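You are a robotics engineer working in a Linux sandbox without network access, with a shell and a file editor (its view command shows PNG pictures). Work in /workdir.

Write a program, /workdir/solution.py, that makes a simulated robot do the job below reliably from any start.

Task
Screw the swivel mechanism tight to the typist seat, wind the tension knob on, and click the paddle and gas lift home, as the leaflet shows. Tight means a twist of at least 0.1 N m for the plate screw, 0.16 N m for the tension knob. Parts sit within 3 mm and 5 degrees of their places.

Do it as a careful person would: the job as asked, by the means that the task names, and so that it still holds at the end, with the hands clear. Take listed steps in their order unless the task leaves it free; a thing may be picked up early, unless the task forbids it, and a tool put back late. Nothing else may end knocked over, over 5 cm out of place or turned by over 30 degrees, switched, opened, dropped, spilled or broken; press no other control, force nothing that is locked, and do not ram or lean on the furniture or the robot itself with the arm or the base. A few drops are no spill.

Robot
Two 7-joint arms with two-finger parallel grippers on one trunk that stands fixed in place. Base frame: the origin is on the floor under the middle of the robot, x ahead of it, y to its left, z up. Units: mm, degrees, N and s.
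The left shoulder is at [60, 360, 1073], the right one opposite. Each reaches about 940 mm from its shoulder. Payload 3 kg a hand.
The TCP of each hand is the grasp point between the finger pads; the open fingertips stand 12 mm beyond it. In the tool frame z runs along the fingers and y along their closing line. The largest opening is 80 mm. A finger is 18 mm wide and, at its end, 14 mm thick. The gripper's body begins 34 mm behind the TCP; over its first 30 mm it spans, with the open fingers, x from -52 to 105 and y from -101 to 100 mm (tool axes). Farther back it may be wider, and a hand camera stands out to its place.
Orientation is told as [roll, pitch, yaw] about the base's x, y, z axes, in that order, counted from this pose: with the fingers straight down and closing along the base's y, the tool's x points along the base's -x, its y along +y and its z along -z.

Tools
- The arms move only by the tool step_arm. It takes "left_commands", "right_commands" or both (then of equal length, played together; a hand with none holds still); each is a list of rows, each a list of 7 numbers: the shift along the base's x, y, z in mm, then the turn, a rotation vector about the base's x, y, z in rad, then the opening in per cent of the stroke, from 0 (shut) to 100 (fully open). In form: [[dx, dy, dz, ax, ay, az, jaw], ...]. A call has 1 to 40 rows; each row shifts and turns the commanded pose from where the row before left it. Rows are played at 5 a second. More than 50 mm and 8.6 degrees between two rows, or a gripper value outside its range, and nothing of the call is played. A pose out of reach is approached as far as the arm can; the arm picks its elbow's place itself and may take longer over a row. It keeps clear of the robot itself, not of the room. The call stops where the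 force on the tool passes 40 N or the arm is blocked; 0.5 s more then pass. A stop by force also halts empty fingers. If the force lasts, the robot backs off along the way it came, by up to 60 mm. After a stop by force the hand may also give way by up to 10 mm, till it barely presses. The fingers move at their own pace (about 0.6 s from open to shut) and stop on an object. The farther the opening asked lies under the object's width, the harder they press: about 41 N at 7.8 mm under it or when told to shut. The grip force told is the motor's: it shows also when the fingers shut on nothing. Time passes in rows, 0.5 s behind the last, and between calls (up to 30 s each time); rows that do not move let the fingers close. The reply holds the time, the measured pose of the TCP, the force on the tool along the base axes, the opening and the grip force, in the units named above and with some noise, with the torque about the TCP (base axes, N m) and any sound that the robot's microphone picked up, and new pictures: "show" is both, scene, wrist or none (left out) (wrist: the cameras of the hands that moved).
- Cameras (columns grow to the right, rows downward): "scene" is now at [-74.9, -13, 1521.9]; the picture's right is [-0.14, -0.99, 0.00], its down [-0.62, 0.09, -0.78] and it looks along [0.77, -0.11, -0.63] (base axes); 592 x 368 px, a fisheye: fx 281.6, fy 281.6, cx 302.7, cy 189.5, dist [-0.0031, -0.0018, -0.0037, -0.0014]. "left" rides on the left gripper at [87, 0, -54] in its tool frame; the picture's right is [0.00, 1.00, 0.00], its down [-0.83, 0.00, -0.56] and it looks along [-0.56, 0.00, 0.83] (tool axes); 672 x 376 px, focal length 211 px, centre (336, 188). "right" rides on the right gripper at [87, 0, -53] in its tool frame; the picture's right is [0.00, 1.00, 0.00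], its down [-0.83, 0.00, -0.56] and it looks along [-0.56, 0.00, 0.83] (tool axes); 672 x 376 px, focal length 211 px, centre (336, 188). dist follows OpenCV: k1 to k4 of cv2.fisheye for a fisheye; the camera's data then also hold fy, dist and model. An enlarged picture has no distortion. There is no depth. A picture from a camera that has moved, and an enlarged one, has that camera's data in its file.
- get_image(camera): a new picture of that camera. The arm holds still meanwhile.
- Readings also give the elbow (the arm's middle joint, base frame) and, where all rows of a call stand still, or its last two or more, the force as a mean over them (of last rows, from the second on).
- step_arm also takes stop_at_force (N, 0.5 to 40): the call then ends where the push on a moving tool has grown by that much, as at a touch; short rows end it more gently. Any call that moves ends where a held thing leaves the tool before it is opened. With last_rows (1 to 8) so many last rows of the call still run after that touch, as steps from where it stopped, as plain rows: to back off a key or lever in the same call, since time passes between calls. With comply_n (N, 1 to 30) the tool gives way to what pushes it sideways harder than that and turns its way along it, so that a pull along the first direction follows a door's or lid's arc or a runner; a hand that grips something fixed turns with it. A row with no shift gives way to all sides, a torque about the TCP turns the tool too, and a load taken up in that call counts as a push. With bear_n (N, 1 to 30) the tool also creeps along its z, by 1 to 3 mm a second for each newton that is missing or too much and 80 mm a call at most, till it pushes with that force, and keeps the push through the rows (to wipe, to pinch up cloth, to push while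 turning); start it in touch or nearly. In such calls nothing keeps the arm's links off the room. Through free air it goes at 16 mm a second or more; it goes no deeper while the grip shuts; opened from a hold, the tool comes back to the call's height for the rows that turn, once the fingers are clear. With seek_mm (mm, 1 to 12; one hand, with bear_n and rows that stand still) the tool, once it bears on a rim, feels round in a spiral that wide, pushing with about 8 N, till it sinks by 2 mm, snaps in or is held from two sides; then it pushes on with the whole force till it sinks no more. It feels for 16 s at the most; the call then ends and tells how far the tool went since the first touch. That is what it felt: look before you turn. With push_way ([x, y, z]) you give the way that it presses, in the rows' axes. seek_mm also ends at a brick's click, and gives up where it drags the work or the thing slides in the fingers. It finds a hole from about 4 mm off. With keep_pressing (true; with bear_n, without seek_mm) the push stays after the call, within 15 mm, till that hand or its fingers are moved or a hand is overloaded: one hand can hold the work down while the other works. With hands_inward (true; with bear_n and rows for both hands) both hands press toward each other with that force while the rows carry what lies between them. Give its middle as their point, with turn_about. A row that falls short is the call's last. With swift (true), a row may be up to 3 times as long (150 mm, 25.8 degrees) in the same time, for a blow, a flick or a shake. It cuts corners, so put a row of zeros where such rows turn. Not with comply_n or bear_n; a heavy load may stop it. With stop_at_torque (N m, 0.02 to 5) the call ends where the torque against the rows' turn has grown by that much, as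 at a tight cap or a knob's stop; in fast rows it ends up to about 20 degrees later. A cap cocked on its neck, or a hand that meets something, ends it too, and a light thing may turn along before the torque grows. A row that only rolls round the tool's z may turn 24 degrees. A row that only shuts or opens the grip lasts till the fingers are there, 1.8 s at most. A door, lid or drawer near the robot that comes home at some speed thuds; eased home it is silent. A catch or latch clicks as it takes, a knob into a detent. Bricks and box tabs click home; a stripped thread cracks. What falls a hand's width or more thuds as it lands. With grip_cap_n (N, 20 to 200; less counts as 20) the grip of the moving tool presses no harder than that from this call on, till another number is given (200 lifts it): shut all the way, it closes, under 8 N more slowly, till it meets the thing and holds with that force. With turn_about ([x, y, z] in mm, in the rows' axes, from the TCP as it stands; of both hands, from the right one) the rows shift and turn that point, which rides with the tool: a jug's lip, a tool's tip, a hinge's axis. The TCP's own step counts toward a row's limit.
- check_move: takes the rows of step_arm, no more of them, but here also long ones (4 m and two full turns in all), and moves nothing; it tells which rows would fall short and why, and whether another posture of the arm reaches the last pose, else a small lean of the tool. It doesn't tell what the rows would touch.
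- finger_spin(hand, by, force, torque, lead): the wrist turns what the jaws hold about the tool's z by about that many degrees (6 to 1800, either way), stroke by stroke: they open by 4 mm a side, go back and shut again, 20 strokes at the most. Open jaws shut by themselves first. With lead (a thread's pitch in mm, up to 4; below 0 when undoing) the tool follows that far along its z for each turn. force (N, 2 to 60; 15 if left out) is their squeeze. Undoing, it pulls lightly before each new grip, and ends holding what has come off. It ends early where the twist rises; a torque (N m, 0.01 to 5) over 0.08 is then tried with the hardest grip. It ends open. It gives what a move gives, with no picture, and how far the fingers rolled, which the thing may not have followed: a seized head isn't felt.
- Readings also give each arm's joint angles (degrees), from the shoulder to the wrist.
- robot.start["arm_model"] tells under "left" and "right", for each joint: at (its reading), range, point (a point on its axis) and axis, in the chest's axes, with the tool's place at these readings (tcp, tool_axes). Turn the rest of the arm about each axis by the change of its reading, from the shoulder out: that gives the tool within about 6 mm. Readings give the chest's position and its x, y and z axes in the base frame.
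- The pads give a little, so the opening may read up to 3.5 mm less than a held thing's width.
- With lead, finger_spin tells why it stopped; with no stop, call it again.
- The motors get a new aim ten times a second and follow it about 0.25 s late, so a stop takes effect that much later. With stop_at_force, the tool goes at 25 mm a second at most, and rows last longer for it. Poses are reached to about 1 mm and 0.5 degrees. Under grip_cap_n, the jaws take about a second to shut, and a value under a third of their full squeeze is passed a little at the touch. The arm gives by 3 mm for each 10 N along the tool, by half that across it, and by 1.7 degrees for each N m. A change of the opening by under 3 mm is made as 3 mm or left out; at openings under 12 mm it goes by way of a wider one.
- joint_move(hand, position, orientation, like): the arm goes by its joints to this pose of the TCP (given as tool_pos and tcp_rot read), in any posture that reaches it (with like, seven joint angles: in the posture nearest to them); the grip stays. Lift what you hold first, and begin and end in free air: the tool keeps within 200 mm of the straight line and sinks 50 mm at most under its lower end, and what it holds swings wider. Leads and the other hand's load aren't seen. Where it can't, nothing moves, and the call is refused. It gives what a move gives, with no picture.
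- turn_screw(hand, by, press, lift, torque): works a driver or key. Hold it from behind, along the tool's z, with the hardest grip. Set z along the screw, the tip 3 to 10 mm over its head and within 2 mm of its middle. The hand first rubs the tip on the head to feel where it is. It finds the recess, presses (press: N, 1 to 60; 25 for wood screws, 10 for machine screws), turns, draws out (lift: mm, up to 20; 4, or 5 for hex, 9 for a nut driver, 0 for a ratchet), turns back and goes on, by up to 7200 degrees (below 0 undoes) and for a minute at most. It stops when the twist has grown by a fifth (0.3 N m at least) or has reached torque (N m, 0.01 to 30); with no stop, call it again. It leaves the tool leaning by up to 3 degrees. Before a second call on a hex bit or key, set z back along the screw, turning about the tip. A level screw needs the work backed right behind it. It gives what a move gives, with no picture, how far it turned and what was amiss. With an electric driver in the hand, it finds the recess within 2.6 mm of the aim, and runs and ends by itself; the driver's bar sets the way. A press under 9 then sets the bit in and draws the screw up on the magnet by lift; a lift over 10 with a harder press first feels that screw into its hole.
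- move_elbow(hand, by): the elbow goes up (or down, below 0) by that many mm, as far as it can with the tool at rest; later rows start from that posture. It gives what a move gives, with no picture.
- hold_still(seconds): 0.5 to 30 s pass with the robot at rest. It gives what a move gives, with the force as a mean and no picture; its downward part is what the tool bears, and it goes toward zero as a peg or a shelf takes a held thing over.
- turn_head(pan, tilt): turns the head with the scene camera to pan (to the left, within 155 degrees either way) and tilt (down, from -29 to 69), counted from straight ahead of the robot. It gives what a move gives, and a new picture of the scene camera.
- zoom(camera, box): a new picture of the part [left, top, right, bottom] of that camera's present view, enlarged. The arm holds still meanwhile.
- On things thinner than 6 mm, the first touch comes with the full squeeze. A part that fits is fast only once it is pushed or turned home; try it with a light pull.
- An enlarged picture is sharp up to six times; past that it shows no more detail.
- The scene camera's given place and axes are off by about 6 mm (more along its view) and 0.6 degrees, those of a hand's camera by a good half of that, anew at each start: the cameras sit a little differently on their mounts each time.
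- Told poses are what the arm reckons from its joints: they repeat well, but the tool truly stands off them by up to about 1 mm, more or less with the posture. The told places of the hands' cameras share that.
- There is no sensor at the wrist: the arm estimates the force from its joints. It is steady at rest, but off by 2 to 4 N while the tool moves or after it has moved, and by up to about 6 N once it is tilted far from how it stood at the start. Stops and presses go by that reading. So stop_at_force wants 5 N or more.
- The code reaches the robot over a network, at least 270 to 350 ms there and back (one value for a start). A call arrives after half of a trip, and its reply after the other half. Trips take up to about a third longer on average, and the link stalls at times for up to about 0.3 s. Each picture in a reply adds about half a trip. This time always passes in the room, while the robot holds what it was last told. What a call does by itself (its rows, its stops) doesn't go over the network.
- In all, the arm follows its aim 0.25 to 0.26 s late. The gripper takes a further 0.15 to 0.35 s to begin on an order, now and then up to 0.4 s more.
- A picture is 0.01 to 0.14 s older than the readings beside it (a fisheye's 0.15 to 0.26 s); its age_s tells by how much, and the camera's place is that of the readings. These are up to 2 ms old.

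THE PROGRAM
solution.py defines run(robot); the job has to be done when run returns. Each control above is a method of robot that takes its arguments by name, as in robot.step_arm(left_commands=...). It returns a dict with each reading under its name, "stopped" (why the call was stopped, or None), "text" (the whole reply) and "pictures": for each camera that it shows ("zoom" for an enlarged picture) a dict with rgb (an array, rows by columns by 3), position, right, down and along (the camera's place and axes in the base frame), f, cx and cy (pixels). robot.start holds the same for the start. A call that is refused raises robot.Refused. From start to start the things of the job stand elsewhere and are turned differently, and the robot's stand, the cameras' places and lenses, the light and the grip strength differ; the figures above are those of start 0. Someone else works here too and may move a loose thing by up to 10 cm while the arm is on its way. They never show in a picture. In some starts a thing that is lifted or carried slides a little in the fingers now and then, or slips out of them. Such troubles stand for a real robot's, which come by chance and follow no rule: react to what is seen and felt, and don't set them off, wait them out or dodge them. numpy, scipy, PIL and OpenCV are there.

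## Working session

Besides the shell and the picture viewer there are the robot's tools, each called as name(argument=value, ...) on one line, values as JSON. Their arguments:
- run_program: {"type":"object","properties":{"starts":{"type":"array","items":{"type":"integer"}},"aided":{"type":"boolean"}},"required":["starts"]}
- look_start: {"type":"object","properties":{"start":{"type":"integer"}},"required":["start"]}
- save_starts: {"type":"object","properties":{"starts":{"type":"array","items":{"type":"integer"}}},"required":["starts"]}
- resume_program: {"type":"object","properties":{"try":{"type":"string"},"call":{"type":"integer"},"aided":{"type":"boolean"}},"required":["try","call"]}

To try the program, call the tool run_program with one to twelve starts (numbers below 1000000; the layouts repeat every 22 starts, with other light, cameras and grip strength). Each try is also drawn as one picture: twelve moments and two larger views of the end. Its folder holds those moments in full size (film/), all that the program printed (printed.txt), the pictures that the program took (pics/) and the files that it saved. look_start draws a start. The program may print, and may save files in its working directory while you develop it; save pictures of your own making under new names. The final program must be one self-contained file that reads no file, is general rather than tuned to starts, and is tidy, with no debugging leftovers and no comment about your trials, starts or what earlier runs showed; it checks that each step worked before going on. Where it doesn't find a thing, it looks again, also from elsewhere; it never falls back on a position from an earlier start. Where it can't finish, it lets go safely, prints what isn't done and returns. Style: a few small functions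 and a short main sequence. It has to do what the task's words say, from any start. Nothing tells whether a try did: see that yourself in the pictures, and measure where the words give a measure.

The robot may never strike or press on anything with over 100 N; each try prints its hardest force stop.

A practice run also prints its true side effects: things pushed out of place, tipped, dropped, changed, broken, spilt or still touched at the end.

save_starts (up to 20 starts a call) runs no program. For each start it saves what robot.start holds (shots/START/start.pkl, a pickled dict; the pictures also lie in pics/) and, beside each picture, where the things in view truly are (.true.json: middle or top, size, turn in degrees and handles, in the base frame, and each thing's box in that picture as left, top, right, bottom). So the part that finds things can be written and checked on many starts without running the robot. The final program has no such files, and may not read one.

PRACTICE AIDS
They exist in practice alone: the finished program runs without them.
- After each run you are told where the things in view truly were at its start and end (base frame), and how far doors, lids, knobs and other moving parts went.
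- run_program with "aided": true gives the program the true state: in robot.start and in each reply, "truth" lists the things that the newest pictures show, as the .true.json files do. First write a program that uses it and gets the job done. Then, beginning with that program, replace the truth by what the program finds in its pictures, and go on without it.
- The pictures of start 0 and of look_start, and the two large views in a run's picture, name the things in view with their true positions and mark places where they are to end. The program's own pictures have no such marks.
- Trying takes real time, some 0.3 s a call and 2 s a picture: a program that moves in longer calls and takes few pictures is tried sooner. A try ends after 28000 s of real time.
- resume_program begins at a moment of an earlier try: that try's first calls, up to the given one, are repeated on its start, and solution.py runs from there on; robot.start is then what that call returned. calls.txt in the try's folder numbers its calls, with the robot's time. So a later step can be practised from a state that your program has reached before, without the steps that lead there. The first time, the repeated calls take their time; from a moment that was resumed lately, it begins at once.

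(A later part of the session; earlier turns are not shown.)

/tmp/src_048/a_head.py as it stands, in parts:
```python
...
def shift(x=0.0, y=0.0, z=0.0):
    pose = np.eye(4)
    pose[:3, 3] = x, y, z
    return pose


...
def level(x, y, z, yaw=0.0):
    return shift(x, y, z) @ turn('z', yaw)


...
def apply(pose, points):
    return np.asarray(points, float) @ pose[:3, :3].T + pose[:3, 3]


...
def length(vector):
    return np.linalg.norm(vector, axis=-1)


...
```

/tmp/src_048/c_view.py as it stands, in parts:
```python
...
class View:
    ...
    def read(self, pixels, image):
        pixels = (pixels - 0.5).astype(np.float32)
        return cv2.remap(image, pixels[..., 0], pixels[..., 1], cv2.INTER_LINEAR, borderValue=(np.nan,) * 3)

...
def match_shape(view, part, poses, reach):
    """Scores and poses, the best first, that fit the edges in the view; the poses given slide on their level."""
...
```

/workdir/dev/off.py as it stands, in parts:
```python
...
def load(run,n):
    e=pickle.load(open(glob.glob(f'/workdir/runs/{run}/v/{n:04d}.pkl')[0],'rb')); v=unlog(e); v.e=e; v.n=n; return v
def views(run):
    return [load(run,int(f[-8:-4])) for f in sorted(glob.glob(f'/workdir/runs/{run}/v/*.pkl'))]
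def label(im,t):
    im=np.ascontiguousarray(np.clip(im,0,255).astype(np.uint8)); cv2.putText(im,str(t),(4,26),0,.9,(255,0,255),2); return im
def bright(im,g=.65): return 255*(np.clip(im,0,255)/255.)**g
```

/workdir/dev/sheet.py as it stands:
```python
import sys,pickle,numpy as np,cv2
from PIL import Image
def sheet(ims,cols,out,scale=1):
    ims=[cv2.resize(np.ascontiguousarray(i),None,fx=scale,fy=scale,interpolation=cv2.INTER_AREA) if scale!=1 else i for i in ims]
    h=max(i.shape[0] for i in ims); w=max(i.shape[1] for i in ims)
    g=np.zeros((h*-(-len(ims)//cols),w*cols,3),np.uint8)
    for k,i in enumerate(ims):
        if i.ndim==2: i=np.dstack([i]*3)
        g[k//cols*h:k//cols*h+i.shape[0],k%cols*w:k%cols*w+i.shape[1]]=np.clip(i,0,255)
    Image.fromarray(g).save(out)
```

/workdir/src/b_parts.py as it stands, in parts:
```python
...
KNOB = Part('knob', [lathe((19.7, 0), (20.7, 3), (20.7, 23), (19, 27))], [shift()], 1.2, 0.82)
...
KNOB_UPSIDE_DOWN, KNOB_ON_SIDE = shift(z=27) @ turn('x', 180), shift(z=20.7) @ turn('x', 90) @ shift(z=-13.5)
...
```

run_program(starts=[32,25,33,29,27], aided=true)

```text
start 32: the program ran to its end; ended at 693 s after 318 calls; force stops 0; side effects: none; picture: runs/049_start32/film.png
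truly, at the start (base frame, mm): typist seat middle [712.0, 142.0, 767.0], turned -92.0 degrees; swivel mechanism middle [717.0, 454.0, 770.0], turned -96.0 degrees; plate screw middle [680.0, -199.0, 744.0], turned 59.0 degrees; plate screw middle [569.0, -81.0, 744.0], turned -149.0 degrees; plate screw middle [520.0, -197.0, 744.0], turned -174.0 degrees; plate screw middle [539.0, -155.0, 744.0], turned -58.0 degrees; tension knob middle [945.0, 364.0, 754.0], turned -154.0 degrees; lever paddle middle [921.0, 465.0, 750.0], turned -139.0 degrees; short gas lift middle [566.0, -311.0, 765.0], turned -49.0 degrees; electric cross screwdriver middle [805.0, -162.0, 899.0], turned -90.0 degrees; cross screwdriver middle [805.0, -247.0, 841.0], turned -90.0 degrees; way bar (green end pushed in: it drives in; red: o middle [800.0, -162.0, 848.0], slid to 5.0 (shut -5.0, open 5.0)
truly, at the end (base frame, mm): typist seat middle [712.0, 142.0, 767.0], turned -92.0 degrees; swivel mechanism middle [711.0, 118.0, 825.0], turned -91.0 degrees; plate screw middle [680.0, -199.0, 744.0], turned 59.0 degrees; plate screw middle [569.0, -81.0, 744.0], turned -149.0 degrees; plate screw middle [520.0, -197.0, 744.0], turned -174.0 degrees; plate screw middle [539.0, -155.0, 744.0], turned -58.0 degrees; tension knob middle [591.0, 250.0, 809.0], turned -105.0 degrees; lever paddle middle [621.0, 72.0, 807.0], turned -15.0 degrees; short gas lift middle [566.0, -311.0, 765.0], turned -49.0 degrees; electric cross screwdriver middle [805.0, -162.0, 899.0], turned -90.0 degrees; leaflet middle [998.0, 72.0, 873.0], turned -89.0 degrees
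truly, parts that move: way bar (green end pushed in: it drives in; red: o slides from -5 (shut) to 5 (open) mm: 5 at the start, 5 to 5 on the way, 5 at the end; electric cross screwdriver shaft turns from 0 (shut) to 360 (open) degrees: -0 at the start, -0 to -0 on the way, -0 at the end
, 41.0, 0)]
 PEEK up 207 [811.1 421.3 739.9] y-49.4 [([835.0, 441.0, 750.0], 41.0, 0)]
 PEEK up 209 [811.1 421.3 739.9] y-49.4 [([835.0, 441.0, 750.0], 41.0, 0)]
 inspect 213 knob False [793.4 445.7 739.9] [([794.0, 448.0, 754.0], -61.0, 0)]
 inspect 217 knob False [795.6 447.9 739.9] [([794.0, 448.0, 754.0], -61.0, 0)]
 inspect 221 knob False [790.8 449.6 739.9] [([794.0, 448.0, 754.0], -61.0, 0)]
 inspect 223 knob False [ 693.  -110.5  760.6] [([794.0, 448.0, 754.0], -61.0, 0)]
 inspect 225 knob False [ 588.6 -110.5  760.6] [([794.0, 448.0, 754.0], -61.0, 0)]
 inspect 227 knob False [842.4 430.6 760.6] [([794.0, 448.0, 754.0], -61.0, 0)]
 inspect 229 knob False [ 600.9 -110.5  760.6] [([794.0, 448.0, 754.0], -61.0, 0)]
 inspect 233 knob False [647.7  98.8 815.6] [([794.0, 448.0, 754.0], -61.0, 0)]
 inspect 235 knob False [661.2  96.8 794.9] [([794.0, 448.0, 754.0], -61.0, 0)]
 inspect 237 knob False [714.9  97.4 815.6] [([794.0, 448.0, 754.0], -61.0, 0)]
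 inspect 245 knob False [793.2 450.3 739.9] [([794.0, 448.0, 754.0], -61.0, 0)]
 inspect 247 knob False [830.4 465.3 760.6] [([794.0, 448.0, 754.0], -61.0, 0)]
 inspect 249 knob False [778.3 452.9 760.6] [([794.0, 448.0, 754.0], -61.0, 0)]
 inspect 253 knob False [ 683.4 -117.7  760.6] [([794.0, 448.0, 754.0], -61.0, 0)]
 inspect 255 knob False [827.9 440.  760.6] [([794.0, 448.0, 754.0], -61.0, 0)]
 inspect 257 knob False [774.8 447.5 760.6] [([794.0, 448.0, 754.0], -61.0, 0)]
 inspect 259 knob False [976.6 -37.2 760.6] [([794.0, 448.0, 754.0], -61.0, 0)]
 inspect 261 knob False [ 671.7 -117.7  760.6] [([794.0, 448.0, 754.0], -61.0, 0)]
 inspect 267 knob False [826.8 474.8 760.6] [([794.0, 448.0, 754.0], -61.0, 0)]
 inspect 273 knob False [792.  449.1 739.9] [([794.0, 448.0, 754.0], -61.0, 0)]
 inspect 275 knob True [793.2 448.2 739.9] y58.0 [([794.0, 448.0, 754.0], -61.0, 0)]
 take left knob [793.  448.5 739.9] y43.6 lean [0. 0.] cost 0.0 w 39.3 # 282
 carried True left knob # 288
 PEEK seat 290 [590.9 251.3 794.9] y0.0 [([591.0, 250.0, 809.0], -105.0, 0)]
 PEEK seat 292 [590.9 251.3 794.9] y0.0 [([591.0, 250.0, 809.0], -105.0, 0)]
 WIDE 294
 inspect 296 paddle True [811.3 421.2 739.9] y-49.1 [([835.0, 441.0, 750.0], 41.0, 0)]
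 take left paddle [811.5 421.2 739.9] y-49.7 lean [-0. -0.] cost 2.0 w 18.2 # 303
 carried True left paddle # 312
 PEEK seat 314 [590.9  81.3 794.9] y-105.0 [([621.0, 72.0, 807.0], -15.0, 8)]
 PEEK seat 316 [590.9  81.3 794.9] y-105.0 [([621.0, 72.0, 807.0], -15.0, 8)]
 WIDE 318

start 25: the program ran to its end; ended at 1303 s after 516 calls; force stops 1, the hardest at 40 N; side effects: none; picture: runs/049_start25/film.png
truly, at the start (base frame, mm): typist seat middle [768.0, -82.0, 767.0], turned -94.0 degrees; swivel mechanism middle [678.0, 225.0, 770.0], turned -172.0 degrees; plate screw middle [539.0, -375.0, 744.0], turned -49.0 degrees; plate screw middle [628.0, -510.0, 744.0], turned 36.0 degrees; plate screw middle [567.0, -521.0, 744.0], turned -149.0 degrees; tension knob middle [847.0, 159.0, 754.0], turned -132.0 degrees; lever paddle middle [895.0, 248.0, 750.0], turned -10.0 degrees; short gas lift middle [718.0, -408.0, 837.0], turned -176.0 degrees; stool castor middle [597.0, 537.0, 782.0], turned -90.0 degrees; spindle bush middle [591.0, 455.0, 757.0], turned -90.0 degrees; stool castor middle [669.0, 537.0, 782.0], turned -90.0 degrees; castor sleeve middle [620.0, 625.0, 756.0], turned -90.0 degrees; castor sleeve middle [668.0, 625.0, 756.0], turned -90.0 degrees; electric cross screwdriver middle [805.0, -362.0, 899.0], turned -90.0 degrees; stool castor middle [741.0, 537.0, 782.0], turned -90.0 degrees; fibre washer middle [701.0, 440.0, 757.0], turned -90.0 degrees
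truly, at the end (base frame, mm): typist seat middle [768.0, -82.0, 767.0], turned -94.0 degrees; swivel mechanism middle [678.0, 225.0, 770.0], turned -172.0 degrees; tension knob middle [834.0, 12.0, 815.0], turned -95.0 degrees; lever paddle middle [818.0, 316.0, 750.0], turned 34.0 degrees; short gas lift middle [718.0, -408.0, 837.0], turned -176.0 degrees; stool castor middle [885.0, 537.0, 782.0], turned -90.0 degrees; stool castor middle [813.0, 537.0, 782.0], turned -90.0 degrees; lock plate middle [796.0, 440.0, 758.0], turned -90.0 degrees; stool castor middle [741.0, 537.0, 782.0], turned -90.0 degrees; castor sleeve middle [812.0, 625.0, 756.0], turned -90.0 degrees; fibre washer middle [701.0, 440.0, 757.0], turned -90.0 degrees; stool castor middle [669.0, 537.0, 782.0], turned -90.0 degrees; castor sleeve middle [764.0, 625.0, 756.0], turned -90.0 degrees; castor sleeve middle [716.0, 625.0, 756.0], turned -90.0 degrees; stool castor middle [597.0, 537.0, 782.0], turned -90.0 degrees; castor sleeve middle [668.0, 625.0, 756.0], turned -90.0 degrees
truly, parts that move: way bar (green end pushed in: it drives in; red: o slides from -5 (shut) to 5 (open) mm: 5 at the start, 5 to 5 on the way, 5 at the end; electric cross screwdriver shaft turns from 0 (shut) to 360 (open) degrees: -0 at the start, -0 to -0 on the way, -0 at the end
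inspect 396 knob False [775.3 158.1 760.3] [([834.0, 12.0, 815.0], -95.0, 87)]
 inspect 398 knob False [810.5 283.  760.3] [([834.0, 12.0, 815.0], -95.0, 87)]
 inspect 400 knob False [746.8 277.1 739.6] [([834.0, 12.0, 815.0], -95.0, 87)]
 inspect 406 knob False [ 693.5 -345.5  760.3] [([834.0, 12.0, 815.0], -95.0, 87)]
 inspect 418 knob False [765.7 154.5 760.3] [([834.0, 12.0, 815.0], -95.0, 87)]
 inspect 420 knob False [838.8 296.2 760.3] [([834.0, 12.0, 815.0], -95.0, 87)]
 inspect 422 knob False [713.1 145.2 760.3] [([834.0, 12.0, 815.0], -95.0, 87)]
 inspect 424 knob False [762.4 176.3 739.6] [([834.0, 12.0, 815.0], -95.0, 87)]
 inspect 426 knob False [1025.1   54.9  760.3] [([834.0, 12.0, 815.0], -95.0, 87)]
 inspect 432 knob False [ 689.9 -345.5  760.3] [([834.0, 12.0, 815.0], -95.0, 87)]
 inspect 438 knob False [832.1 310.8 760.3] [([834.0, 12.0, 815.0], -95.0, 87)]
 inspect 444 knob False [840.4 -34.7 815.3] [([834.0, 12.0, 815.0], -95.0, 87)]
 inspect 448 knob False [720.1 147.3 760.3] [([834.0, 12.0, 815.0], -95.0, 87)]
 inspect 450 knob False [748.9 263.7 760.3] [([834.0, 12.0, 815.0], -95.0, 87)]
 inspect 452 knob False [810.5 283.  760.3] [([834.0, 12.0, 815.0], -95.0, 87)]
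 inspect 454 knob False [775.3 158.1 760.3] [([834.0, 12.0, 815.0], -95.0, 87)]
 inspect 456 knob False [746.8 277.1 739.6] [([834.0, 12.0, 815.0], -95.0, 87)]
 inspect 462 knob False [ 693.5 -345.5  760.3] [([834.0, 12.0, 815.0], -95.0, 87)]
 inspect 468 knob False [836.9 302.4 760.3] [([834.0, 12.0, 815.0], -95.0, 87)]
 inspect 470 knob False [744.1 264.4 760.3] [([834.0, 12.0, 815.0], -95.0, 87)]
 inspect 474 knob False [640.  267.7 760.3] [([834.0, 12.0, 815.0], -95.0, 87)]
 inspect 480 knob False [832.  319.  739.6] [([834.0, 12.0, 815.0], -95.0, 87)]
 inspect 482 knob False [647.9 257.5 760.3] [([834.0, 12.0, 815.0], -95.0, 87)]
 inspect 489 knob False [710.5 143.  760.3] [([834.0, 12.0, 815.0], -95.0, 87)]
 inspect 491 knob False [ 689.9 -321.   760.3] [([834.0, 12.0, 815.0], -95.0, 87)]
 inspect 493 knob False [ 583.1 -321.   760.3] [([834.0, 12.0, 815.0], -95.0, 87)]
 inspect 495 knob False [655.3 135.8 760.3] [([834.0, 12.0, 815.0], -95.0, 87)]
 inspect 497 knob False [769.1 151.2 760.3] [([834.0, 12.0, 815.0], -95.0, 87)]
 inspect 503 knob False [833.2 329.3 739.6] [([834.0, 12.0, 815.0], -95.0, 87)]
 inspect 509 knob False [836.3 322.6 739.6] [([834.0, 12.0, 815.0], -95.0, 87)]
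 inspect 511 knob False [1014.8   94.7  760.3] [([834.0, 12.0, 815.0], -95.0, 87)]

start 33: the program ran to its end; ended at 729 s after 355 calls; force stops 0; side effects: none; picture: runs/049_start33/film.png
truly, at the start (base frame, mm): typist seat middle [758.0, -1.0, 767.0], turned 179.0 degrees; swivel mechanism middle [645.0, 359.0, 770.0], turned -104.0 degrees; plate screw middle [524.0, -161.0, 744.0], turned -140.0 degrees; plate screw middle [571.0, -403.0, 744.0], turned -58.0 degrees; plate screw middle [683.0, -295.0, 744.0], turned -168.0 degrees; tension knob middle [853.0, 244.0, 754.0], turned 52.0 degrees; lever paddle middle [902.0, 380.0, 750.0], turned 149.0 degrees; short gas lift middle [689.0, -383.0, 765.0], turned -114.0 degrees; electric cross screwdriver middle [805.0, -262.0, 899.0], turned -90.0 degrees; cross screwdriver middle [805.0, -347.0, 841.0], turned -90.0 degrees; way bar (green end pushed in: it drives in; red: o middle [800.0, -262.0, 848.0], slid to 5.0 (shut -5.0, open 5.0); electric cross screwdriver shaft middle [806.0, -262.0, 795.0], turned to -0.0 degrees (shut 0.0, open 360.0)
truly, at the end (base frame, mm): typist seat middle [758.0, -1.0, 767.0], turned 179.0 degrees; swivel mechanism middle [735.0, 0.0, 825.0], turned 178.0 degrees; plate screw middle [524.0, -161.0, 744.0], turned -140.0 degrees; plate screw middle [742.0, -189.0, 744.0], turned -174.0 degrees; plate screw middle [571.0, -403.0, 744.0], turned -58.0 degrees; plate screw middle [683.0, -295.0, 744.0], turned -168.0 degrees; tension knob middle [865.0, 239.0, 754.0], turned -82.0 degrees; lever paddle middle [663.0, -77.0, 807.0], turned -30.0 degrees; short gas lift middle [689.0, -383.0, 765.0], turned -114.0 degrees; electric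 cross screwdriver middle [805.0, -262.0, 899.0], turned -90.0 degrees; way bar (green end pushed in: it drives in; red: o middle [800.0, -262.0, 848.0], slid to 5.0 (shut -5.0, open 5.0)
truly, parts that move: way bar (green end pushed in: it drives in; red: o slides from -5 (shut) to 5 (open) mm: 5 at the start, 5 to 5 on the way, 5 at the end; electric cross screwdriver shaft turns from 0 (shut) to 360 (open) degrees: -0 at the start, -0 to -0 on the way, -0 at the end
[862.0, 324.0, 754.0], -78.0, 180)]
 inspect 235 knob True [861.4 323.9 766.4] y136.1 [([862.0, 324.0, 754.0], -78.0, 180)]
 inspect 237 knob True [861.3 324.  766.4] y136.4 [([862.0, 324.0, 754.0], -78.0, 180)]
 inspect 242 knob False [861.3 324.  766.4] [([865.0, 239.0, 754.0], -82.0, 180)]
TROUBLE # 242 the knob is no longer where it was take < g < pick < carry < g < fetch < turn_up < k < safely
 RECOVERED # 244
 inspect 246 paddle True [891.4 363.7 739.4] y59.2 [([866.0, 380.0, 750.0], 149.0, 0)]
 take left paddle [891.8 364.1 739.4] y59.0 lean [ -8. -13.] cost 17.2 w 39.5 # 253
 carried True left paddle # 259
 inspect 261 paddle True [750.1 304.2 739.4] y14.1 [([744.0, 334.0, 750.0], 104.0, 0)]
 take left paddle [749.9 304.1 739.4] y13.9 lean [44. 11.] cost 5.5 w 17.9 # 268
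 PEEK down 281 [835.4 403.9 739.4] y-90.0 [([854.0, 403.0, 746.0], 2.0, 170)]
 PEEK down 283 [835.4 403.9 739.4] y-90.0 [([854.0, 403.0, 746.0], 2.0, 170)]
 inspect 285 paddle True [827.1 402.  760.8] y92.3 [([854.0, 403.0, 746.0], 2.0, 170)]
 PEEK down 287 [827.1 402.  760.8] y92.3 [([854.0, 403.0, 746.0], 2.0, 170)]
 PEEK down 289 [827.1 402.  760.8] y92.3 [([854.0, 403.0, 746.0], 2.0, 170)]
 inspect 291 paddle True [827.2 402.2 760.8] y92.1 [([854.0, 403.0, 746.0], 2.0, 170)]
 inspect 293 paddle True [827.2 402.1 760.8] y92.2 [([854.0, 403.0, 746.0], 2.0, 170)]
 take left paddle [826.7 402.  760.8] y92.3 lean [  1. -35.] cost 5.3 w 18.2 # 300
 inspect 311 paddle False [789.7 404.8 807.1] [([777.0, 400.0, 750.0], 36.0, 0)]
 inspect 315 paddle True [750.7 382.7 739.4] y-53.2 [([777.0, 400.0, 750.0], 36.0, 0)]
 PEEK up 317 [750.7 382.7 739.4] y-53.2 [([777.0, 400.0, 750.0], 36.0, 0)]
 PEEK up 319 [750.7 382.7 739.4] y-53.2 [([777.0, 400.0, 750.0], 36.0, 0)]
 inspect 323 knob False [861.3 324.  766.4] [([865.0, 239.0, 754.0], -82.0, 180)]
 inspect 327 knob True [863.5 240.1 766.4] y136.6 [([865.0, 239.0, 754.0], -82.0, 180)]
 carried False left knob # 327
 PEEK seat 329 [863.5 240.1 766.4] y136.6 [([865.0, 239.0, 754.0], -82.0, 180)]
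 PEEK seat 331 [863.5 240.1 766.4] y136.6 [([865.0, 239.0, 754.0], -82.0, 180)]
 WIDE 333
 inspect 335 paddle True [751.1 382.2 739.4] y-53.1 [([777.0, 400.0, 750.0], 36.0, 0)]
 take left paddle [751.5 382.7 739.4] y-53.3 lean [0. 0.] cost 2.0 w 17.5 # 342
 carried True left paddle # 349
 PEEK seat 351 [637.3 -60.6 794.4] y-120.0 [([663.0, -77.0, 807.0], -30.0, 7)]
 PEEK seat 353 [637.3 -60.6 794.4] y-120.0 [([663.0, -77.0, 807.0], -30.0, 7)]
 WIDE 355

start 29: the program ran to its end; ended at 1302 s after 457 calls; force stops 0; side effects: none; picture: runs/049_start29/film.png
truly, at the start (base frame, mm): typist seat middle [738.0, -137.0, 767.0], turned -92.0 degrees; swivel mechanism middle [622.0, 274.0, 770.0], turned 84.0 degrees; plate screw middle [543.0, -346.0, 744.0], turned 92.0 degrees; plate screw middle [679.0, -480.0, 744.0], turned -116.0 degrees; plate screw middle [549.0, -156.0, 744.0], turned -72.0 degrees; plate screw middle [673.0, -408.0, 744.0], turned 175.0 degrees; tension knob middle [588.0, 113.0, 754.0], turned 175.0 degrees; lever paddle middle [852.0, 166.0, 750.0], turned -170.0 degrees; short gas lift middle [541.0, -485.0, 765.0], turned 79.0 degrees; electric cross screwdriver middle [805.0, -363.0, 899.0], turned -90.0 degrees; cross screwdriver middle [805.0, -448.0, 841.0], turned -90.0 degrees; way bar (green end pushed in: it drives in; red: o middle [800.0, -363.0, 848.0], slid to 5.0 (shut -5.0, open 5.0); electric cross screwdriver shaft middle [806.0, -363.0, 795.0], turned to -0.0 degrees (shut 0.0, open 360.0)
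truly, at the end (base frame, mm): 
truly, parts that move: way bar (green end pushed in: it drives in; red: o slides from -5 (shut) to 5 (open) mm: 5 at the start, 5 to 5 on the way, 5 at the end; electric cross screwdriver shaft turns from 0 (shut) to 360 (open) degrees: -0 at the start, -0 to -0 on the way, -0 at the end
684.4 -477.7  745.4] y13.0 [([679.0, -480.0, 744.0], -116.0, 78)]
 inspect 38 screw True [ 542.9 -153.1  745.4] y159.7 [([549.0, -156.0, 744.0], -72.0, 78)]
 inspect 40 gas lift True [ 687.3 -332.3  765.2] y2.7 [([541.0, -485.0, 765.0], 79.0, 91)]
no grip 0 True
 inspect 42 gas lift True [ 687.8 -332.   765.2] y2.6 [([541.0, -485.0, 765.0], 79.0, 91)]
no grip -24 True
 inspect 44 gas lift True [ 687.8 -332.1  765.2] y2.6 [([541.0, -485.0, 765.0], 79.0, 91)]
no grip 24 True
 inspect 46 gas lift True [ 687.5 -332.2  765.2] y2.6 [([541.0, -485.0, 765.0], 79.0, 91)]
no grip 0 False
 inspect 48 screw True [ 538.5 -349.8  745.4] y-139.9 [([543.0, -346.0, 744.0], 92.0, 78)]
   feel drag # 51 True [0.3 0.  5.2] [-0.8 -0.3  1.4]
 DRAG True [ 538.5 -349.8  745.4] [  0. -35.   0.]
 inspect 59 screw False [ 538.5 -384.8  745.4] [([551.0, -358.0, 744.0], -63.0, 78)]
 inspect 63 screw True [ 544.9 -360.5  745.4] y-150.2 [([551.0, -358.0, 744.0], -63.0, 78)]
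   moved [  6.4 -10.6   0. ]
 inspect 65 screw True [ 676.9 -403.3  745.4] y45.8 [([673.0, -408.0, 744.0], 175.0, 78)]
   feel drag # 68 True [-0.4 -0.   4.9] [0.5 0.1 0.7]
 DRAG True [ 676.9 -403.3  745.4] [35.  0.  0.]
 inspect 75 screw False [ 711.9 -403.3  745.4] []
 inspect 91 screw False [ 524.1 -519.9  745.4] []
 inspect 121 screw False [ 685.9 -402.7  745.4] []
 inspect 125 screw False [ 686.3 -398.3  745.4] []
 inspect 131 screw False [ 687.7 -400.5  745.4] []
 inspect 137 screw False [ 685.7 -401.9  745.4] []
 inspect 139 screw False [ 541.3 -508.7  745.4] []
 inspect 143 screw False [ 686.1 -400.3  745.4] []
 inspect 168 screw False [ 997.9 -285.1  745.4] []
 inspect 174 screw False [ 686.7 -401.1  745.4] []
 inspect 182 screw False [ 686.1 -403.3  745.4] []
 inspect 188 screw False [ 686.5 -403.1  745.4] []
 inspect 190 screw False [ 522.1 -505.9  745.4] []
 inspect 204 screw False [ 617.1 -134.1  800.4] []
 inspect 210 screw False [ 615.3 -134.5  800.4] []
 inspect 234 screw False [ 524.8 -521.6  745.4] []
 inspect 236 screw False [ 685.6 -405.2  745.4] []
 inspect 276 screw False [ 685.8 -402.   745.4] []
 inspect 284 screw False [ 684.8 -401.   745.4] []
 inspect 290 screw False [ 686.8 -400.4  745.4] []
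 inspect 292 screw False [ 542.8 -510.8  745.4] []
 inspect 332 screw False [ 686.6 -401.6  745.4] []
 inspect 340 screw False [ 686.  -403.   745.4] []
 inspect 346 screw False [ 686.  -402.8  745.4] []
 inspect 364 screw False [ 615.2 -133.8  800.4] []
 inspect 394 screw False [632.2 277.6 745.2] []

start 27: the program ran to its end; ended at 381 s after 153 calls; force stops 0; side effects: none; picture: runs/049_start27/film.png
truly, at the start (base frame, mm): typist seat middle [731.0, 10.0, 767.0], turned -90.0 degrees; swivel mechanism middle [675.0, 309.0, 770.0], turned 88.0 degrees; plate screw middle [533.0, -99.0, 744.0], turned -14.0 degrees; plate screw middle [550.0, -60.0, 744.0], turned 91.0 degrees; plate screw middle [649.0, -421.0, 744.0], turned -150.0 degrees; plate screw middle [726.0, -279.0, 744.0], turned 167.0 degrees; tension knob middle [801.0, 301.0, 754.0], turned -42.0 degrees; lever paddle middle [884.0, 331.0, 750.0], turned -180.0 degrees; short gas lift middle [548.0, -404.0, 765.0], turned 89.0 degrees; electric cross screwdriver middle [805.0, -262.0, 899.0], turned -90.0 degrees; cross screwdriver middle [805.0, -347.0, 841.0], turned -90.0 degrees; way bar (green end pushed in: it drives in; red: o middle [800.0, -262.0, 848.0], slid to 5.0 (shut -5.0, open 5.0); electric cross screwdriver shaft middle [806.0, -262.0, 795.0], turned to -0.0 degrees (shut 0.0, open 360.0)
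truly, at the end (base frame, mm): typist seat middle [731.0, 10.0, 767.0], turned -90.0 degrees; swivel mechanism middle [675.0, 309.0, 770.0], turned 88.0 degrees; plate screw middle [544.0, -117.0, 744.0], turned 137.0 degrees; plate screw middle [556.0, -44.0, 744.0], turned -126.0 degrees; plate screw middle [648.0, -421.0, 744.0], turned -150.0 degrees; plate screw middle [722.0, -282.0, 744.0], turned -128.0 degrees; tension knob middle [801.0, 301.0, 754.0], turned -42.0 degrees; lever paddle middle [884.0, 331.0, 750.0], turned -180.0 degrees; short gas lift middle [564.0, -406.0, 765.0], turned 91.0 degrees; way bar (green end pushed in: it drives in; red: o middle [800.0, -262.0, 848.0], slid to 5.0 (shut -5.0, open 5.0); electric cross screwdriver shaft middle [806.0, -262.0, 795.0], turned to -0.0 degrees (shut 0.0, open 360.0); cross screwdriver middle [805.0, -347.0, 841.0], turned -90.0 degrees; electric cross screwdriver middle [805.0, -262.0, 899.0], turned -90.0 degrees
truly, parts that move: way bar (green end pushed in: it drives in; red: o slides from -5 (shut) to 5 (open) mm: 5 at the start, 5 to 5 on the way, 5 at the end; electric cross screwdriver shaft turns from 0 (shut) to 360 (open) degrees: -0 at the start, -0 to -0 on the way, -0 at the end
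as lift [ 533.3 -401.5  764.6] y170.4 lean [0. 0.] cost 0.0 w 48.3 # 52
 INHAND 0 True level 53 [ 551.6 -404.6  816.8] 90 [([549.0, -404.0, 816.0], 86.0, 91)] [0.04, 0.14, -0.1]
 INHAND 0 True upright 55 [690.7  12.6 976.8] 0 [([692.0, 12.0, 980.0], 159.0, 2)] [0.01, -0.19, 0.15]
 inspect 63 gas lift True [ 534.8 -400.9  764.6] y170.3 [([553.0, -405.0, 765.0], 88.0, 91)]
 take right gas lift [ 546.6 -403.6  764.6] y170.2 lean [-0. -0.] cost 12.0 w 49.0 # 70
 INHAND -24 True level 71 [ 565.4 -406.5  812.2] 90 [([556.0, -405.0, 803.0], 152.0, 120)] [-0.21, -0.1, 0.01]
 INHAND -24 True upright 73 [692.3  12.  977.3] 0 [([701.0, 7.0, 987.0], 160.0, 30)] [0.02, -0.07, 0.04]
 inspect 79 gas lift True [ 542.3 -402.2  764.6] y171.9 [([560.0, -406.0, 765.0], 89.0, 91)]
 take right gas lift [ 542.1 -402.3  764.6] y172.0 lean [-0.  0.] cost 12.0 w 47.3 # 86
 INHAND 24 True level 87 [ 560.9 -404.8  814.1] 90 [([561.0, -405.0, 813.0], 86.0, 91)] [-0.11, 0.34, -0.05]
 INHAND 24 True upright 89 [692.   11.7 976.6] 0 [([696.0, 9.0, 977.0], 159.0, 3)] [-0.02, -0.14, -0.01]
 inspect 97 gas lift True [ 541.  -402.1  764.6] y172.7 [([559.0, -405.0, 764.0], 88.0, 91)]
 take right gas lift [ 541.4 -402.7  764.6] y172.9 lean [-0.  0.] cost 0.0 w 47.9 # 105
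 INHAND 0 False level 106 [ 559.8 -404.9  812.9] 90 [([559.0, -405.0, 814.0], 88.0, 91)] [-0.17, 0.13, 0.01]
 INHAND 0 False upright 108 [692.6   9.3 976.9] 0 [([696.0, 12.0, 973.0], -126.0, 6)] [0.06, -0.17, 0.08]
 inspect 117 screw True [ 528.2 -102.3  744.8] y-143.3 [([533.0, -99.0, 744.0], -14.0, 78)]
   feel drag # 120 True [-0.4 -0.1  5.4] [-0.1  0.3  1.3]
 DRAG True [ 528.2 -102.3  744.8] [ 13.4 -32.3   0. ]
 inspect 125 screw True [ 538.  -117.2  744.8] y-171.6 [([544.0, -117.0, 744.0], 137.0, 78)]
   moved [  9.8 -15.    0. ]
 inspect 127 screw True [545.3 -63.5 744.8] y-139.7 [([550.0, -60.0, 744.0], 91.0, 78)]
   feel drag # 130 True [0.1 0.1 5.4] [1.8 2.2 2. ]
 DRAG True [545.3 -63.5 744.8] [ 0. 35.  0.]
 inspect 136 screw True [550.9 -43.7 744.8] y-176.9 [([556.0, -44.0, 744.0], -126.0, 78)]
   moved [ 5.6 19.9  0. ]
 inspect 138 screw True [ 732.1 -280.5  744.8] y-12.2 [([726.0, -279.0, 744.0], 167.0, 77)]
   feel drag # 141 True [0.1 0.1 5.2] [-0.6  0.5  0.7]
 DRAG True [ 732.1 -280.5  744.8] [-35.   0.   0.]
 inspect 149 screw False [ 697.1 -280.5  744.8] [([722.0, -282.0, 744.0], -128.0, 78)]
 inspect 153 screw True [ 728.3 -284.3  744.8] y-25.6 [([722.0, -282.0, 744.0], -128.0, 78)]
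   moved [-3.7 -3.8  0. ]
```

```bash
cd /workdir; for k in 32 25; do echo == $k; grep -v "inspect.*False" runs/049_start$k/printed.txt | cut -c1-170 | head -60 | tail -n +3; done
```

```text
== 32
calibrate left [ 1.   2.3 -3.5] [0.11, -0.24, -0.08] [710.5 142.2 794.9] y-92.2 [([712.0, 142.0, 767.0], -92.0, 0)]
REACH 35 [(0, True), (2, True), (4, True), (6, True), (8, True), (10, True), (12, True), (14, True)]
REACH 50 [(0, True), (2, True), (4, True), (6, True), (8, True), (10, True), (12, True), (14, False)]
 inspect 38 mechanism True [720.  477.4 739.9] y-96.3 [([717.0, 454.0, 770.0], -96.0, 0)]
seat left [710.9 141.3 794.9] y-92.2 [([712.0, 142.0, 767.0], -92.0, 0)]
 take left mechanism [718.6 478.1 739.9] y-96.5 lean [ 0. -0.] cost -15.0 w 38.0 # 47
 inspect 55 knob True [944.1 364.1 739.9] y-15.0 [([945.0, 364.0, 754.0], -154.0, 0)]
   feel drag # 58 True [ 0.4 -0.1  5.8] [1.1 0.9 0.6]
 DRAG True [944.1 364.1 739.9] [-35.   0.   0.]
 inspect 69 knob True [933.1 363.5 739.9] y-29.8 [([934.0, 364.0, 754.0], -156.0, 0)]
   moved [-11.1  -0.6   0. ]
 inspect 71 paddle True [943.3 485.2 739.9] y131.1 [([921.0, 465.0, 750.0], -139.0, 0)]
 DRAG False [943.3 485.2 739.9] [0. 0. 0.]
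 inspect 73 paddle True [943.5 484.9 739.9] y131.0 [([921.0, 465.0, 750.0], -139.0, 0)]
   moved [ 0.2 -0.2  0. ]
 inspect 75 knob True [933.2 363.7 739.9] y-18.1 [([934.0, 364.0, 754.0], -156.0, 0)]
 take left knob [933.9 363.3 739.9] y-18.9 lean [ -0. -35.] cost 25.5 w 38.6 # 82
 carried True left knob # 89
 inspect 91 knob True [813.3 445.6 739.9] y-14.0 [([814.0, 446.0, 754.0], -111.0, 0)]
 take left knob [813.3 445.4 739.9] y-21.0 lean [0. 0.] cost 0.0 w 39.6 # 98
 carried True left knob # 105
 inspect 107 knob True [792.8 445.7 739.9] y71.9 [([793.0, 446.0, 754.0], -61.0, 0)]
 take left knob [793.4 445.7 739.9] y71.4 lean [-11. -33.] cost 4.7 w 39.3 # 114
   #118 step_arm > the left forearm leant on something, up to 19 N | stopped in row 14 (left hand): the arm was blocked (forearm on something outside); the commanded pose
TROUBLE # 118 the left hand did not get where it should: stopped in row 14 (left hand): the arm was blocked (forearm on something outside); the commanded pose is now the 
 RECOVERED # 129
 inspect 131 paddle True [943.5 485.2 739.9] y131.3 [([921.0, 465.0, 750.0], -139.0, 0)]
 take left paddle [944.7 485.5 739.9] y131.5 lean [ 23. -26.] cost 23.9 w 39.6 # 138
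 carried True left paddle # 147
 inspect 149 paddle True [701.  444.6 739.9] y39.3 [([682.0, 469.0, 750.0], 130.0, 0)]
 take left paddle [701.1 444.5 739.9] y39.4 lean [35. 29.] cost 5.5 w 17.8 # 156
 PEEK down 170 [883.8 445.2 739.9] y-45.0 [([904.0, 463.0, 746.0], 49.0, 170)]
 PEEK down 172 [883.8 445.2 739.9] y-45.0 [([904.0, 463.0, 746.0], 49.0, 170)]
 inspect 174 paddle True [886.6 443.6 761.3] y139.4 [([904.0, 463.0, 746.0], 49.0, 170)]
 PEEK down 176 [886.6 443.6 761.3] y139.4 [([904.0, 463.0, 746.0], 49.0, 170)]
 PEEK down 178 [886.6 443.6 761.3] y139.4 [([904.0, 463.0, 746.0], 49.0, 170)]
 inspect 180 paddle True [886.  443.7 761.3] y139.2 [([904.0, 463.0, 746.0], 49.0, 170)]
 inspect 182 paddle True [886.4 443.8 761.3] y139.3 [([904.0, 463.0, 746.0], 49.0, 170)]
 take left paddle [887.1 443.7 761.3] y139.4 lean [ 26. -23.] cost 5.3 w 18.8 # 189
 inspect 205 paddle True [811.1 421.3 739.9] y-49.4 [([835.0, 441.0, 750.0], 41.0, 0)]
 PEEK up 207 [811.1 421.3 739.9] y-49.4 [([835.0, 441.0, 750.0], 41.0, 0)]
 PEEK up 209 [811.1 421.3 739.9] y-49.4 [([835.0, 441.0, 750.0], 41.0, 0)]
 inspect 275 knob True [793.2 448.2 739.9] y58.0 [([794.0, 448.0, 754.0], -61.0, 0)]
 take left knob [793.  448.5 739.9] y43.6 lean [0. 0.] cost 0.0 w 39.3 # 282
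 carried True left knob # 288
 PEEK seat 290 [590.9 251.3 794.9] y0.0 [([591.0, 250.0, 809.0], -105.0, 0)]
 PEEK seat 292 [590.9 251.3 794.9] y0.0 [([591.0, 250.0, 809.0], -105.0, 0)]
 WIDE 294
 inspect 296 paddle True [811.3 421.2 739.9] y-49.1 [([835.0, 441.0, 750.0], 41.0, 0)]
 take left paddle [811.5 421.2 739.9] y-49.7 lean [-0. -0.] cost 2.0 w 18.2 # 303
 carried True left paddle # 312
 PEEK seat 314 [590.9  81.3 794.9] y-105.0 [([621.0, 72.0, 807.0], -15.0, 8)]
 PEEK seat 316 [590.9  81.3 794.9] y-105.0 [([621.0, 72.0, 807.0], -15.0, 8)]
 WIDE 318
== 25
calibrate left [-1.  -2.8 -7.7] [0.29, -0.42, 0.31] [768.  -82.8 794.6] y-94.0 [([768.0, -82.0, 767.0], -94.0, 0)]
REACH 35 [(0, True), (2, True), (4, True), (6, True), (8, True), (10, True), (12, True), (14, False)]
REACH 50 [(0, True), (2, True), (4, True), (6, True), (8, True), (10, True), (12, True), (14, False)]
 inspect 38 mechanism True [701.4 226.1 739.6] y-172.1 [([678.0, 225.0, 770.0], -172.0, 0)]
seat left [767.8 -83.  794.6] y-94.0 [([768.0, -82.0, 767.0], -94.0, 0)]
TROUBLE # 40 the hand finds no way to bring the mechanism to the seat place_mechanism < <lambda> < safely
 RECOVERED # 42
 inspect 44 knob True [846.5 158.6 739.6] y12.3 [([847.0, 159.0, 754.0], -132.0, 0)]
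   feel drag # 47 True [0.2 0.7 5.7] [1.2 0.3 0.7]
 DRAG True [846.5 158.6 739.6] [-13.4  32.3   0. ]
 inspect 53 knob True [834.3 189.7 739.6] y0.5 [([835.0, 191.0, 754.0], -132.0, 0)]
   moved [-12.3  31.1   0. ]
 inspect 55 paddle True [863.9 252.4 739.6] y-100.2 [([895.0, 248.0, 750.0], -10.0, 0)]
   feel drag # 58 True [-0.4  0.6  4.1] [ 1.1 -0.1  0.5]
 DRAG True [863.9 252.4 739.6] [-35.   0.   0.]
 inspect 64 paddle True [832.3 252.7 739.6] y-100.3 [([864.0, 248.0, 750.0], -10.0, 0)]
   moved [-31.6   0.3   0. ]
 inspect 66 knob True [834.3 189.6 739.6] y-36.0 [([835.0, 191.0, 754.0], -132.0, 0)]
 take left knob [834.4 189.8 739.6] y-32.0 lean [ 10. -11.] cost 7.5 w 39.5 # 73
 carried True left knob # 80
 inspect 82 knob True [673.7  48.7 794.6] y69.7 [([674.0, 49.0, 809.0], 0.0, 0)]
 take left knob [673.9  48.6 794.6] y70.7 lean [-11. -33.] cost 4.7 w 39.8 # 89
 PEEK side 101 [847.8   9.7 815.3] y-90.0 [([834.0, 12.0, 815.0], -95.0, 87)]
 PEEK side 103 [847.8   9.7 815.3] y-90.0 [([834.0, 12.0, 815.0], -95.0, 87)]
   #267 joint_move > 
   #346 step_arm > stopped in row 15 (right hand): the force on the tool passed its limit at 40 N (the readings are from after the stop); the commanded pose is now the me
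TROUBLE # 346 the right hand did not get where it should: stopped in row 15 (right hand): the force on the tool passed its limit at 40 N (the readings are from after the 
 RECOVERED # 348
 inspect 351 paddle True [833.1 253.3 739.6] y-100.5 [([864.0, 248.0, 750.0], -10.0, 0)]
 take left paddle [833.6 252.7 739.6] y-100.4 lean [-0.  0.] cost 2.0 w 17.9 # 359
 carried True left paddle # 370
 inspect 373 paddle True [812.  311.1 739.6] y-55.7 [([838.0, 329.0, 750.0], 35.0, 0)]
   #381 step_arm > stopped in row 6 (left hand): the held thing left the tool; the commanded pose is now the measured one
TROUBLE # 381 the left hand did not get where it should: stopped in row 6 (left hand): the held thing left the tool; the commanded pose is now the measured one follow < m
 RECOVERED # 384
```

```bash
cd /workdir && echo == 33; cut -c1-170 runs/049_start33/printed.txt | head -52 | tail -n +3; echo == 29; head -12 runs/049_start29/printed.txt | cut -c1-170
```

```text
== 33
calibrate left [-1.3  2.8 -2.9] [-0.04, 0.4, -0.59] [757.2  -0.4 794.4] y179.1 [([758.0, -1.0, 767.0], 179.0, 0)]
REACH 35 [(0, True), (2, True), (4, True), (6, True), (8, True), (10, True), (12, True), (14, False)]
REACH 50 [(0, True), (2, True), (4, True), (6, True), (8, True), (10, True), (12, True), (14, False)]
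 inspect 38 mechanism True [651.  382.8 739.4] y-103.8 [([645.0, 359.0, 770.0], -104.0, 0)]
seat left [757.3  -0.6 794.4] y179.2 [([758.0, -1.0, 767.0], 179.0, 0)]
 take left mechanism [650.5 381.8 739.4] y-104.0 lean [15. -4.] cost -7.5 w 38.0 # 47
 inspect 60 knob True [852.  244.8 739.4] y10.6 [([853.0, 244.0, 754.0], 52.0, 0)]
   feel drag # 63 True [ 0.6 -0.3  5.7] [-0.7  1.8  0.3]
 DRAG True [852.  244.8 739.4] [-35.   0.   0.]
 inspect 69 knob True [819.7 244.8 739.4] y45.3 [([820.0, 244.0, 754.0], 52.0, 0)]
   moved [-32.3  -0.    0. ]
 inspect 71 paddle True [927.7 364.6 739.4] y59.8 [([902.0, 380.0, 750.0], 149.0, 0)]
   feel drag # 74 True [ 0.4 -0.3  3.8] [-0.2  0.6  0.4]
 DRAG True [927.7 364.6 739.4] [-35.   0.   0.]
 inspect 80 paddle True [891.6 363.9 739.4] y59.2 [([866.0, 380.0, 750.0], 149.0, 0)]
   moved [-36.1  -0.7   0. ]
 inspect 82 knob True [819.4 244.6 739.4] y80.7 [([820.0, 244.0, 754.0], 52.0, 0)]
 take left knob [819.7 244.7 739.4] y87.7 lean [0. 0.] cost 0.0 w 39.9 # 89
 carried True left knob # 98
 inspect 100 knob True [798.8 265.3 739.4] y115.9 [([800.0, 265.0, 754.0], 46.0, 0)]
 take left knob [799.3 265.4 739.4] y124.3 lean [-0.  1.] cost 0.0 w 39.5 # 107
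 carried True left knob # 113
 inspect 115 knob True [798.6 285.6 739.4] y-163.7 [([800.0, 285.0, 754.0], 82.0, 0)]
 take left knob [798.6 285.9 739.4] y-160.7 lean [0. 0.] cost 0.0 w 39.9 # 122
 carried True left knob # 133
 inspect 135 knob True [757.9 285.8 739.4] y-127.6 [([759.0, 286.0, 754.0], 79.0, 0)]
 take left knob [758.2 286.  739.4] y-125.7 lean [-0.  0.] cost 0.0 w 39.9 # 142
 carried True left knob # 148
 inspect 150 knob True [736.9 285.6 739.4] y-26.3 [([737.0, 286.0, 754.0], 167.0, 0)]
 take left knob [736.1 285.  739.4] y-24.9 lean [-32.  15.] cost 4.7 w 39.5 # 157
 PEEK side 167 [873.2 284.8 760.1] y-90.0 [([860.0, 283.0, 760.0], 89.0, 90)]
 PEEK side 169 [873.2 284.8 760.1] y-90.0 [([860.0, 283.0, 760.0], 89.0, 90)]
 inspect 171 knob True [873.1 283.5 760.1] y-90.6 [([860.0, 283.0, 760.0], 89.0, 90)]
 take left knob [873.1 284.1 760.1] y-88.2 lean [  0. -15.] cost 1.6 w 38.8 # 178
 carried True left knob # 188
 inspect 190 knob True [751.8 323.6 760.1] y179.7 [([753.0, 337.0, 760.0], -1.0, 90)]
 take left knob [752.9 321.8 760.1] y-178.4 lean [35.  1.] cost 4.5 w 39.1 # 197
 PEEK down 206 [853.2 304.8 766.4] y-45.0 [([853.0, 304.0, 754.0], 126.0, 180)]
 PEEK down 208 [853.2 304.8 766.4] y-45.0 [([853.0, 304.0, 754.0], 126.0, 180)]
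 inspect 210 knob True [852.6 304.6 766.4] y-46.7 [([853.0, 304.0, 754.0], 126.0, 180)]
 inspect 212 knob True [852.5 304.7 766.4] y-49.2 [([853.0, 304.0, 754.0], 126.0, 180)]
 take left knob [856.4 308.1 766.4] y-50.2 lean [ 22. -27.] cost 4.5 w 39.5 # 219
 inspect 231 knob False [823.1 295.  760.1] [([862.0, 324.0, 754.0], -78.0, 180)]
 inspect 235 knob True [861.4 323.9 766.4] y136.1 [([862.0, 324.0, 754.0], -78.0, 180)]
 inspect 237 knob True [861.3 324.  766.4] y136.4 [([862.0, 324.0, 754.0], -78.0, 180)]
 inspect 242 knob False [861.3 324.  766.4] [([865.0, 239.0, 754.0], -82.0, 180)]
TROUBLE # 242 the knob is no longer where it was take < g < pick < carry < g < fetch < turn_up < k < safely
 RECOVERED # 244
 inspect 246 paddle True [891.4 363.7 739.4] y59.2 [([866.0, 380.0, 750.0], 149.0, 0)]
 take left paddle [891.8 364.1 739.4] y59.0 lean [ -8. -13.] cost 17.2 w 39.5 # 253
== 29
overview [ 750.  -137.5  795. ] y-93.0 [ 817.  -355.9  740. ]
   feel calibrate # 18 True [0.7 0.8 7.2] [-0.8  0.4  0.8]
calibrate right [-3.1  0.4  4.1] [0.18, 0.07, 0.15] [ 737.5 -135.6  795.2] y-91.6 [([738.0, -137.0, 767.0], -92.0, 0)]
 inspect 24 gas lift True [ 683.6 -332.1  765.2] y2.5 [([541.0, -485.0, 765.0], 79.0, 91)]
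 inspect 28 screw True [ 538.4 -350.1  745.4] y-140.2 [([543.0, -346.0, 744.0], 92.0, 78)]
 inspect 30 screw True [ 677.2 -403.4  745.4] y46.4 [([673.0, -408.0, 744.0], 175.0, 78)]
 inspect 32 screw True [ 684.4 -477.7  745.4] y13.0 [([679.0, -480.0, 744.0], -116.0, 78)]
 inspect 38 screw True [ 542.9 -153.1  745.4] y159.7 [([549.0, -156.0, 744.0], -72.0, 78)]
 inspect 40 gas lift True [ 687.3 -332.3  765.2] y2.7 [([541.0, -485.0, 765.0], 79.0, 91)]
no grip 0 True
 inspect 42 gas lift True [ 687.8 -332.   765.2] y2.6 [([541.0, -485.0, 765.0], 79.0, 91)]
no grip -24 True
```

```bash
cd /workdir && cat > dev/x27.py <<'E'
exec(open('/workdir/dev/off.py').read())
L=[('049_start29',n) for n in (24,65,75,121)]+[('049_start32',n) for n in (213,217,275,290)]+[('049_start25',n) for n in (101,103,444)]+[('049_start32',294)]
sheet([label(bright(load(r,n).rgb,.8),f'{r[-2:]}/{n}') for r,n in L],3,'/workdir/my/a.png',.62)
E
python3 dev/x27.py; sed -n 116,119p runs/049_start32/calls.txt | cut -c1-300; ls runs/049_start32 runs/049_start29
```

```text
116 238.8 s step_arm
117 239.8 s step_arm
118 243.2 s step_arm
119 244.8 s step_arm
runs/049_start29:
calls.txt
film
film.png
pics
printed.txt
solution.py
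v

runs/049_start32:
calls.txt
film
film.png
pics
printed.txt
solution.py
v
```

View /workdir/my/a.png

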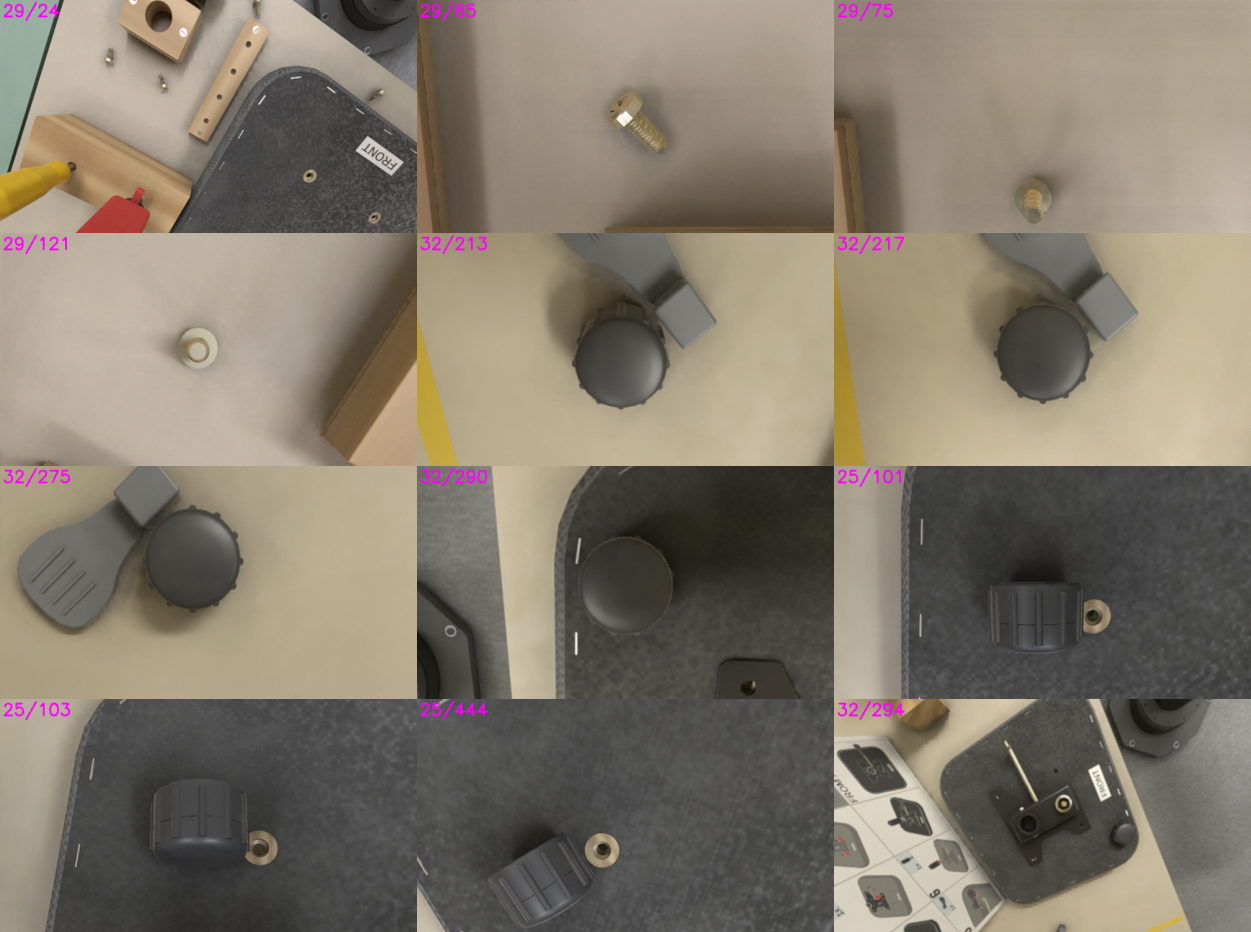

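```bash
cd /workdir && grep -h -A1 "left the tool" runs/04[4-9]_start*/printed.txt | grep TROUBLE | sed 's/.*measured one//' | cut -c1-110; cat > dev/x28.py <<'E'
exec(open('/workdir/dev/off.py').read())
import re
def scores(v,p,part=KNOB):
    out=[]
    for rest,span in ((shift(),0),(KNOB_ON_SIDE,87)):
        m=match_shape(v,part,[level(*p,y)@rest for y in range(-span,span+1,6)],25)
        out.append((round(float(m[0][0]),2),*apply(m[0][1],[0,0,13.5])[:2].round().astype(int).tolist()) if m else None)
    return out
for run in ('049_start32','049_start25','048_start25'):
    for v in views(run):
        T=[t for t in v.truth if 'knob' in t['name']]
        if v.e['half']>70 or v.e['half']<45: continue
        p=np.array(v.e['point']); d=length(np.array(T[0]['centre'])[:2]-p[:2]) if T else 999
        if p[2]>790 or (d<25 and run=='049_start32' and v.n>200): print(run[-2:],v.n,p.round(),'TRUE' if d<25 else '',(T[0]['centre'],T[0]['tilt']) if d<25 else '',scores(v,p))
E
python3 dev/x28.py | cut -c1-150
```

```text
TROUBLE # 139 follow < cross < travel < put < carry < lay_ready < lay_screws
TROUBLE # 186 follow < move < take < pick < place_mechanism
TROUBLE # 349 follow < cross < travel < sight < insert_screw < set_screw < set_screws
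TROUBLE # 159 follow < cross < travel < put < carry < lay_ready < lay_screws
TROUBLE # 198 follow < cross < travel < put < carry < lay_ready < lay_screws
TROUBLE # 551 follow < move < take < pick < fetch < bring_over < fit_paddle
TROUBLE # 463 follow < move < take < pick < carry < fetch < bring_over < wind_knob
TROUBLE # 642 follow < move < take < pick < fetch < sink_lift < fit_lift
TROUBLE # 656 follow < move < take < pick < fetch < sink_lift < fit_lift
TROUBLE # 141 follow < cross < travel < put < carry < lay_ready < lay_screws
TROUBLE # 159 follow < cross < travel < put < carry < lay_ready < lay_screws
TROUBLE # 222 follow < cross < travel < put < place_mechanism
TROUBLE # 536 follow < cross < travel < sight < bring_over < fit_paddle
TROUBLE # 196 follow < move < take < pick < place_mechanism
 follow < move < take < g < pick < fetch < tumble < p < safelyTraceback (most recent call last):
  File "/workdir/dev/x28.py", line 11, in <module>
    T=[t for t in v.truth if 'knob' in t['name']]
                  ^^^^^^^
AttributeError: 'View' object has no attribute 'truth'
```

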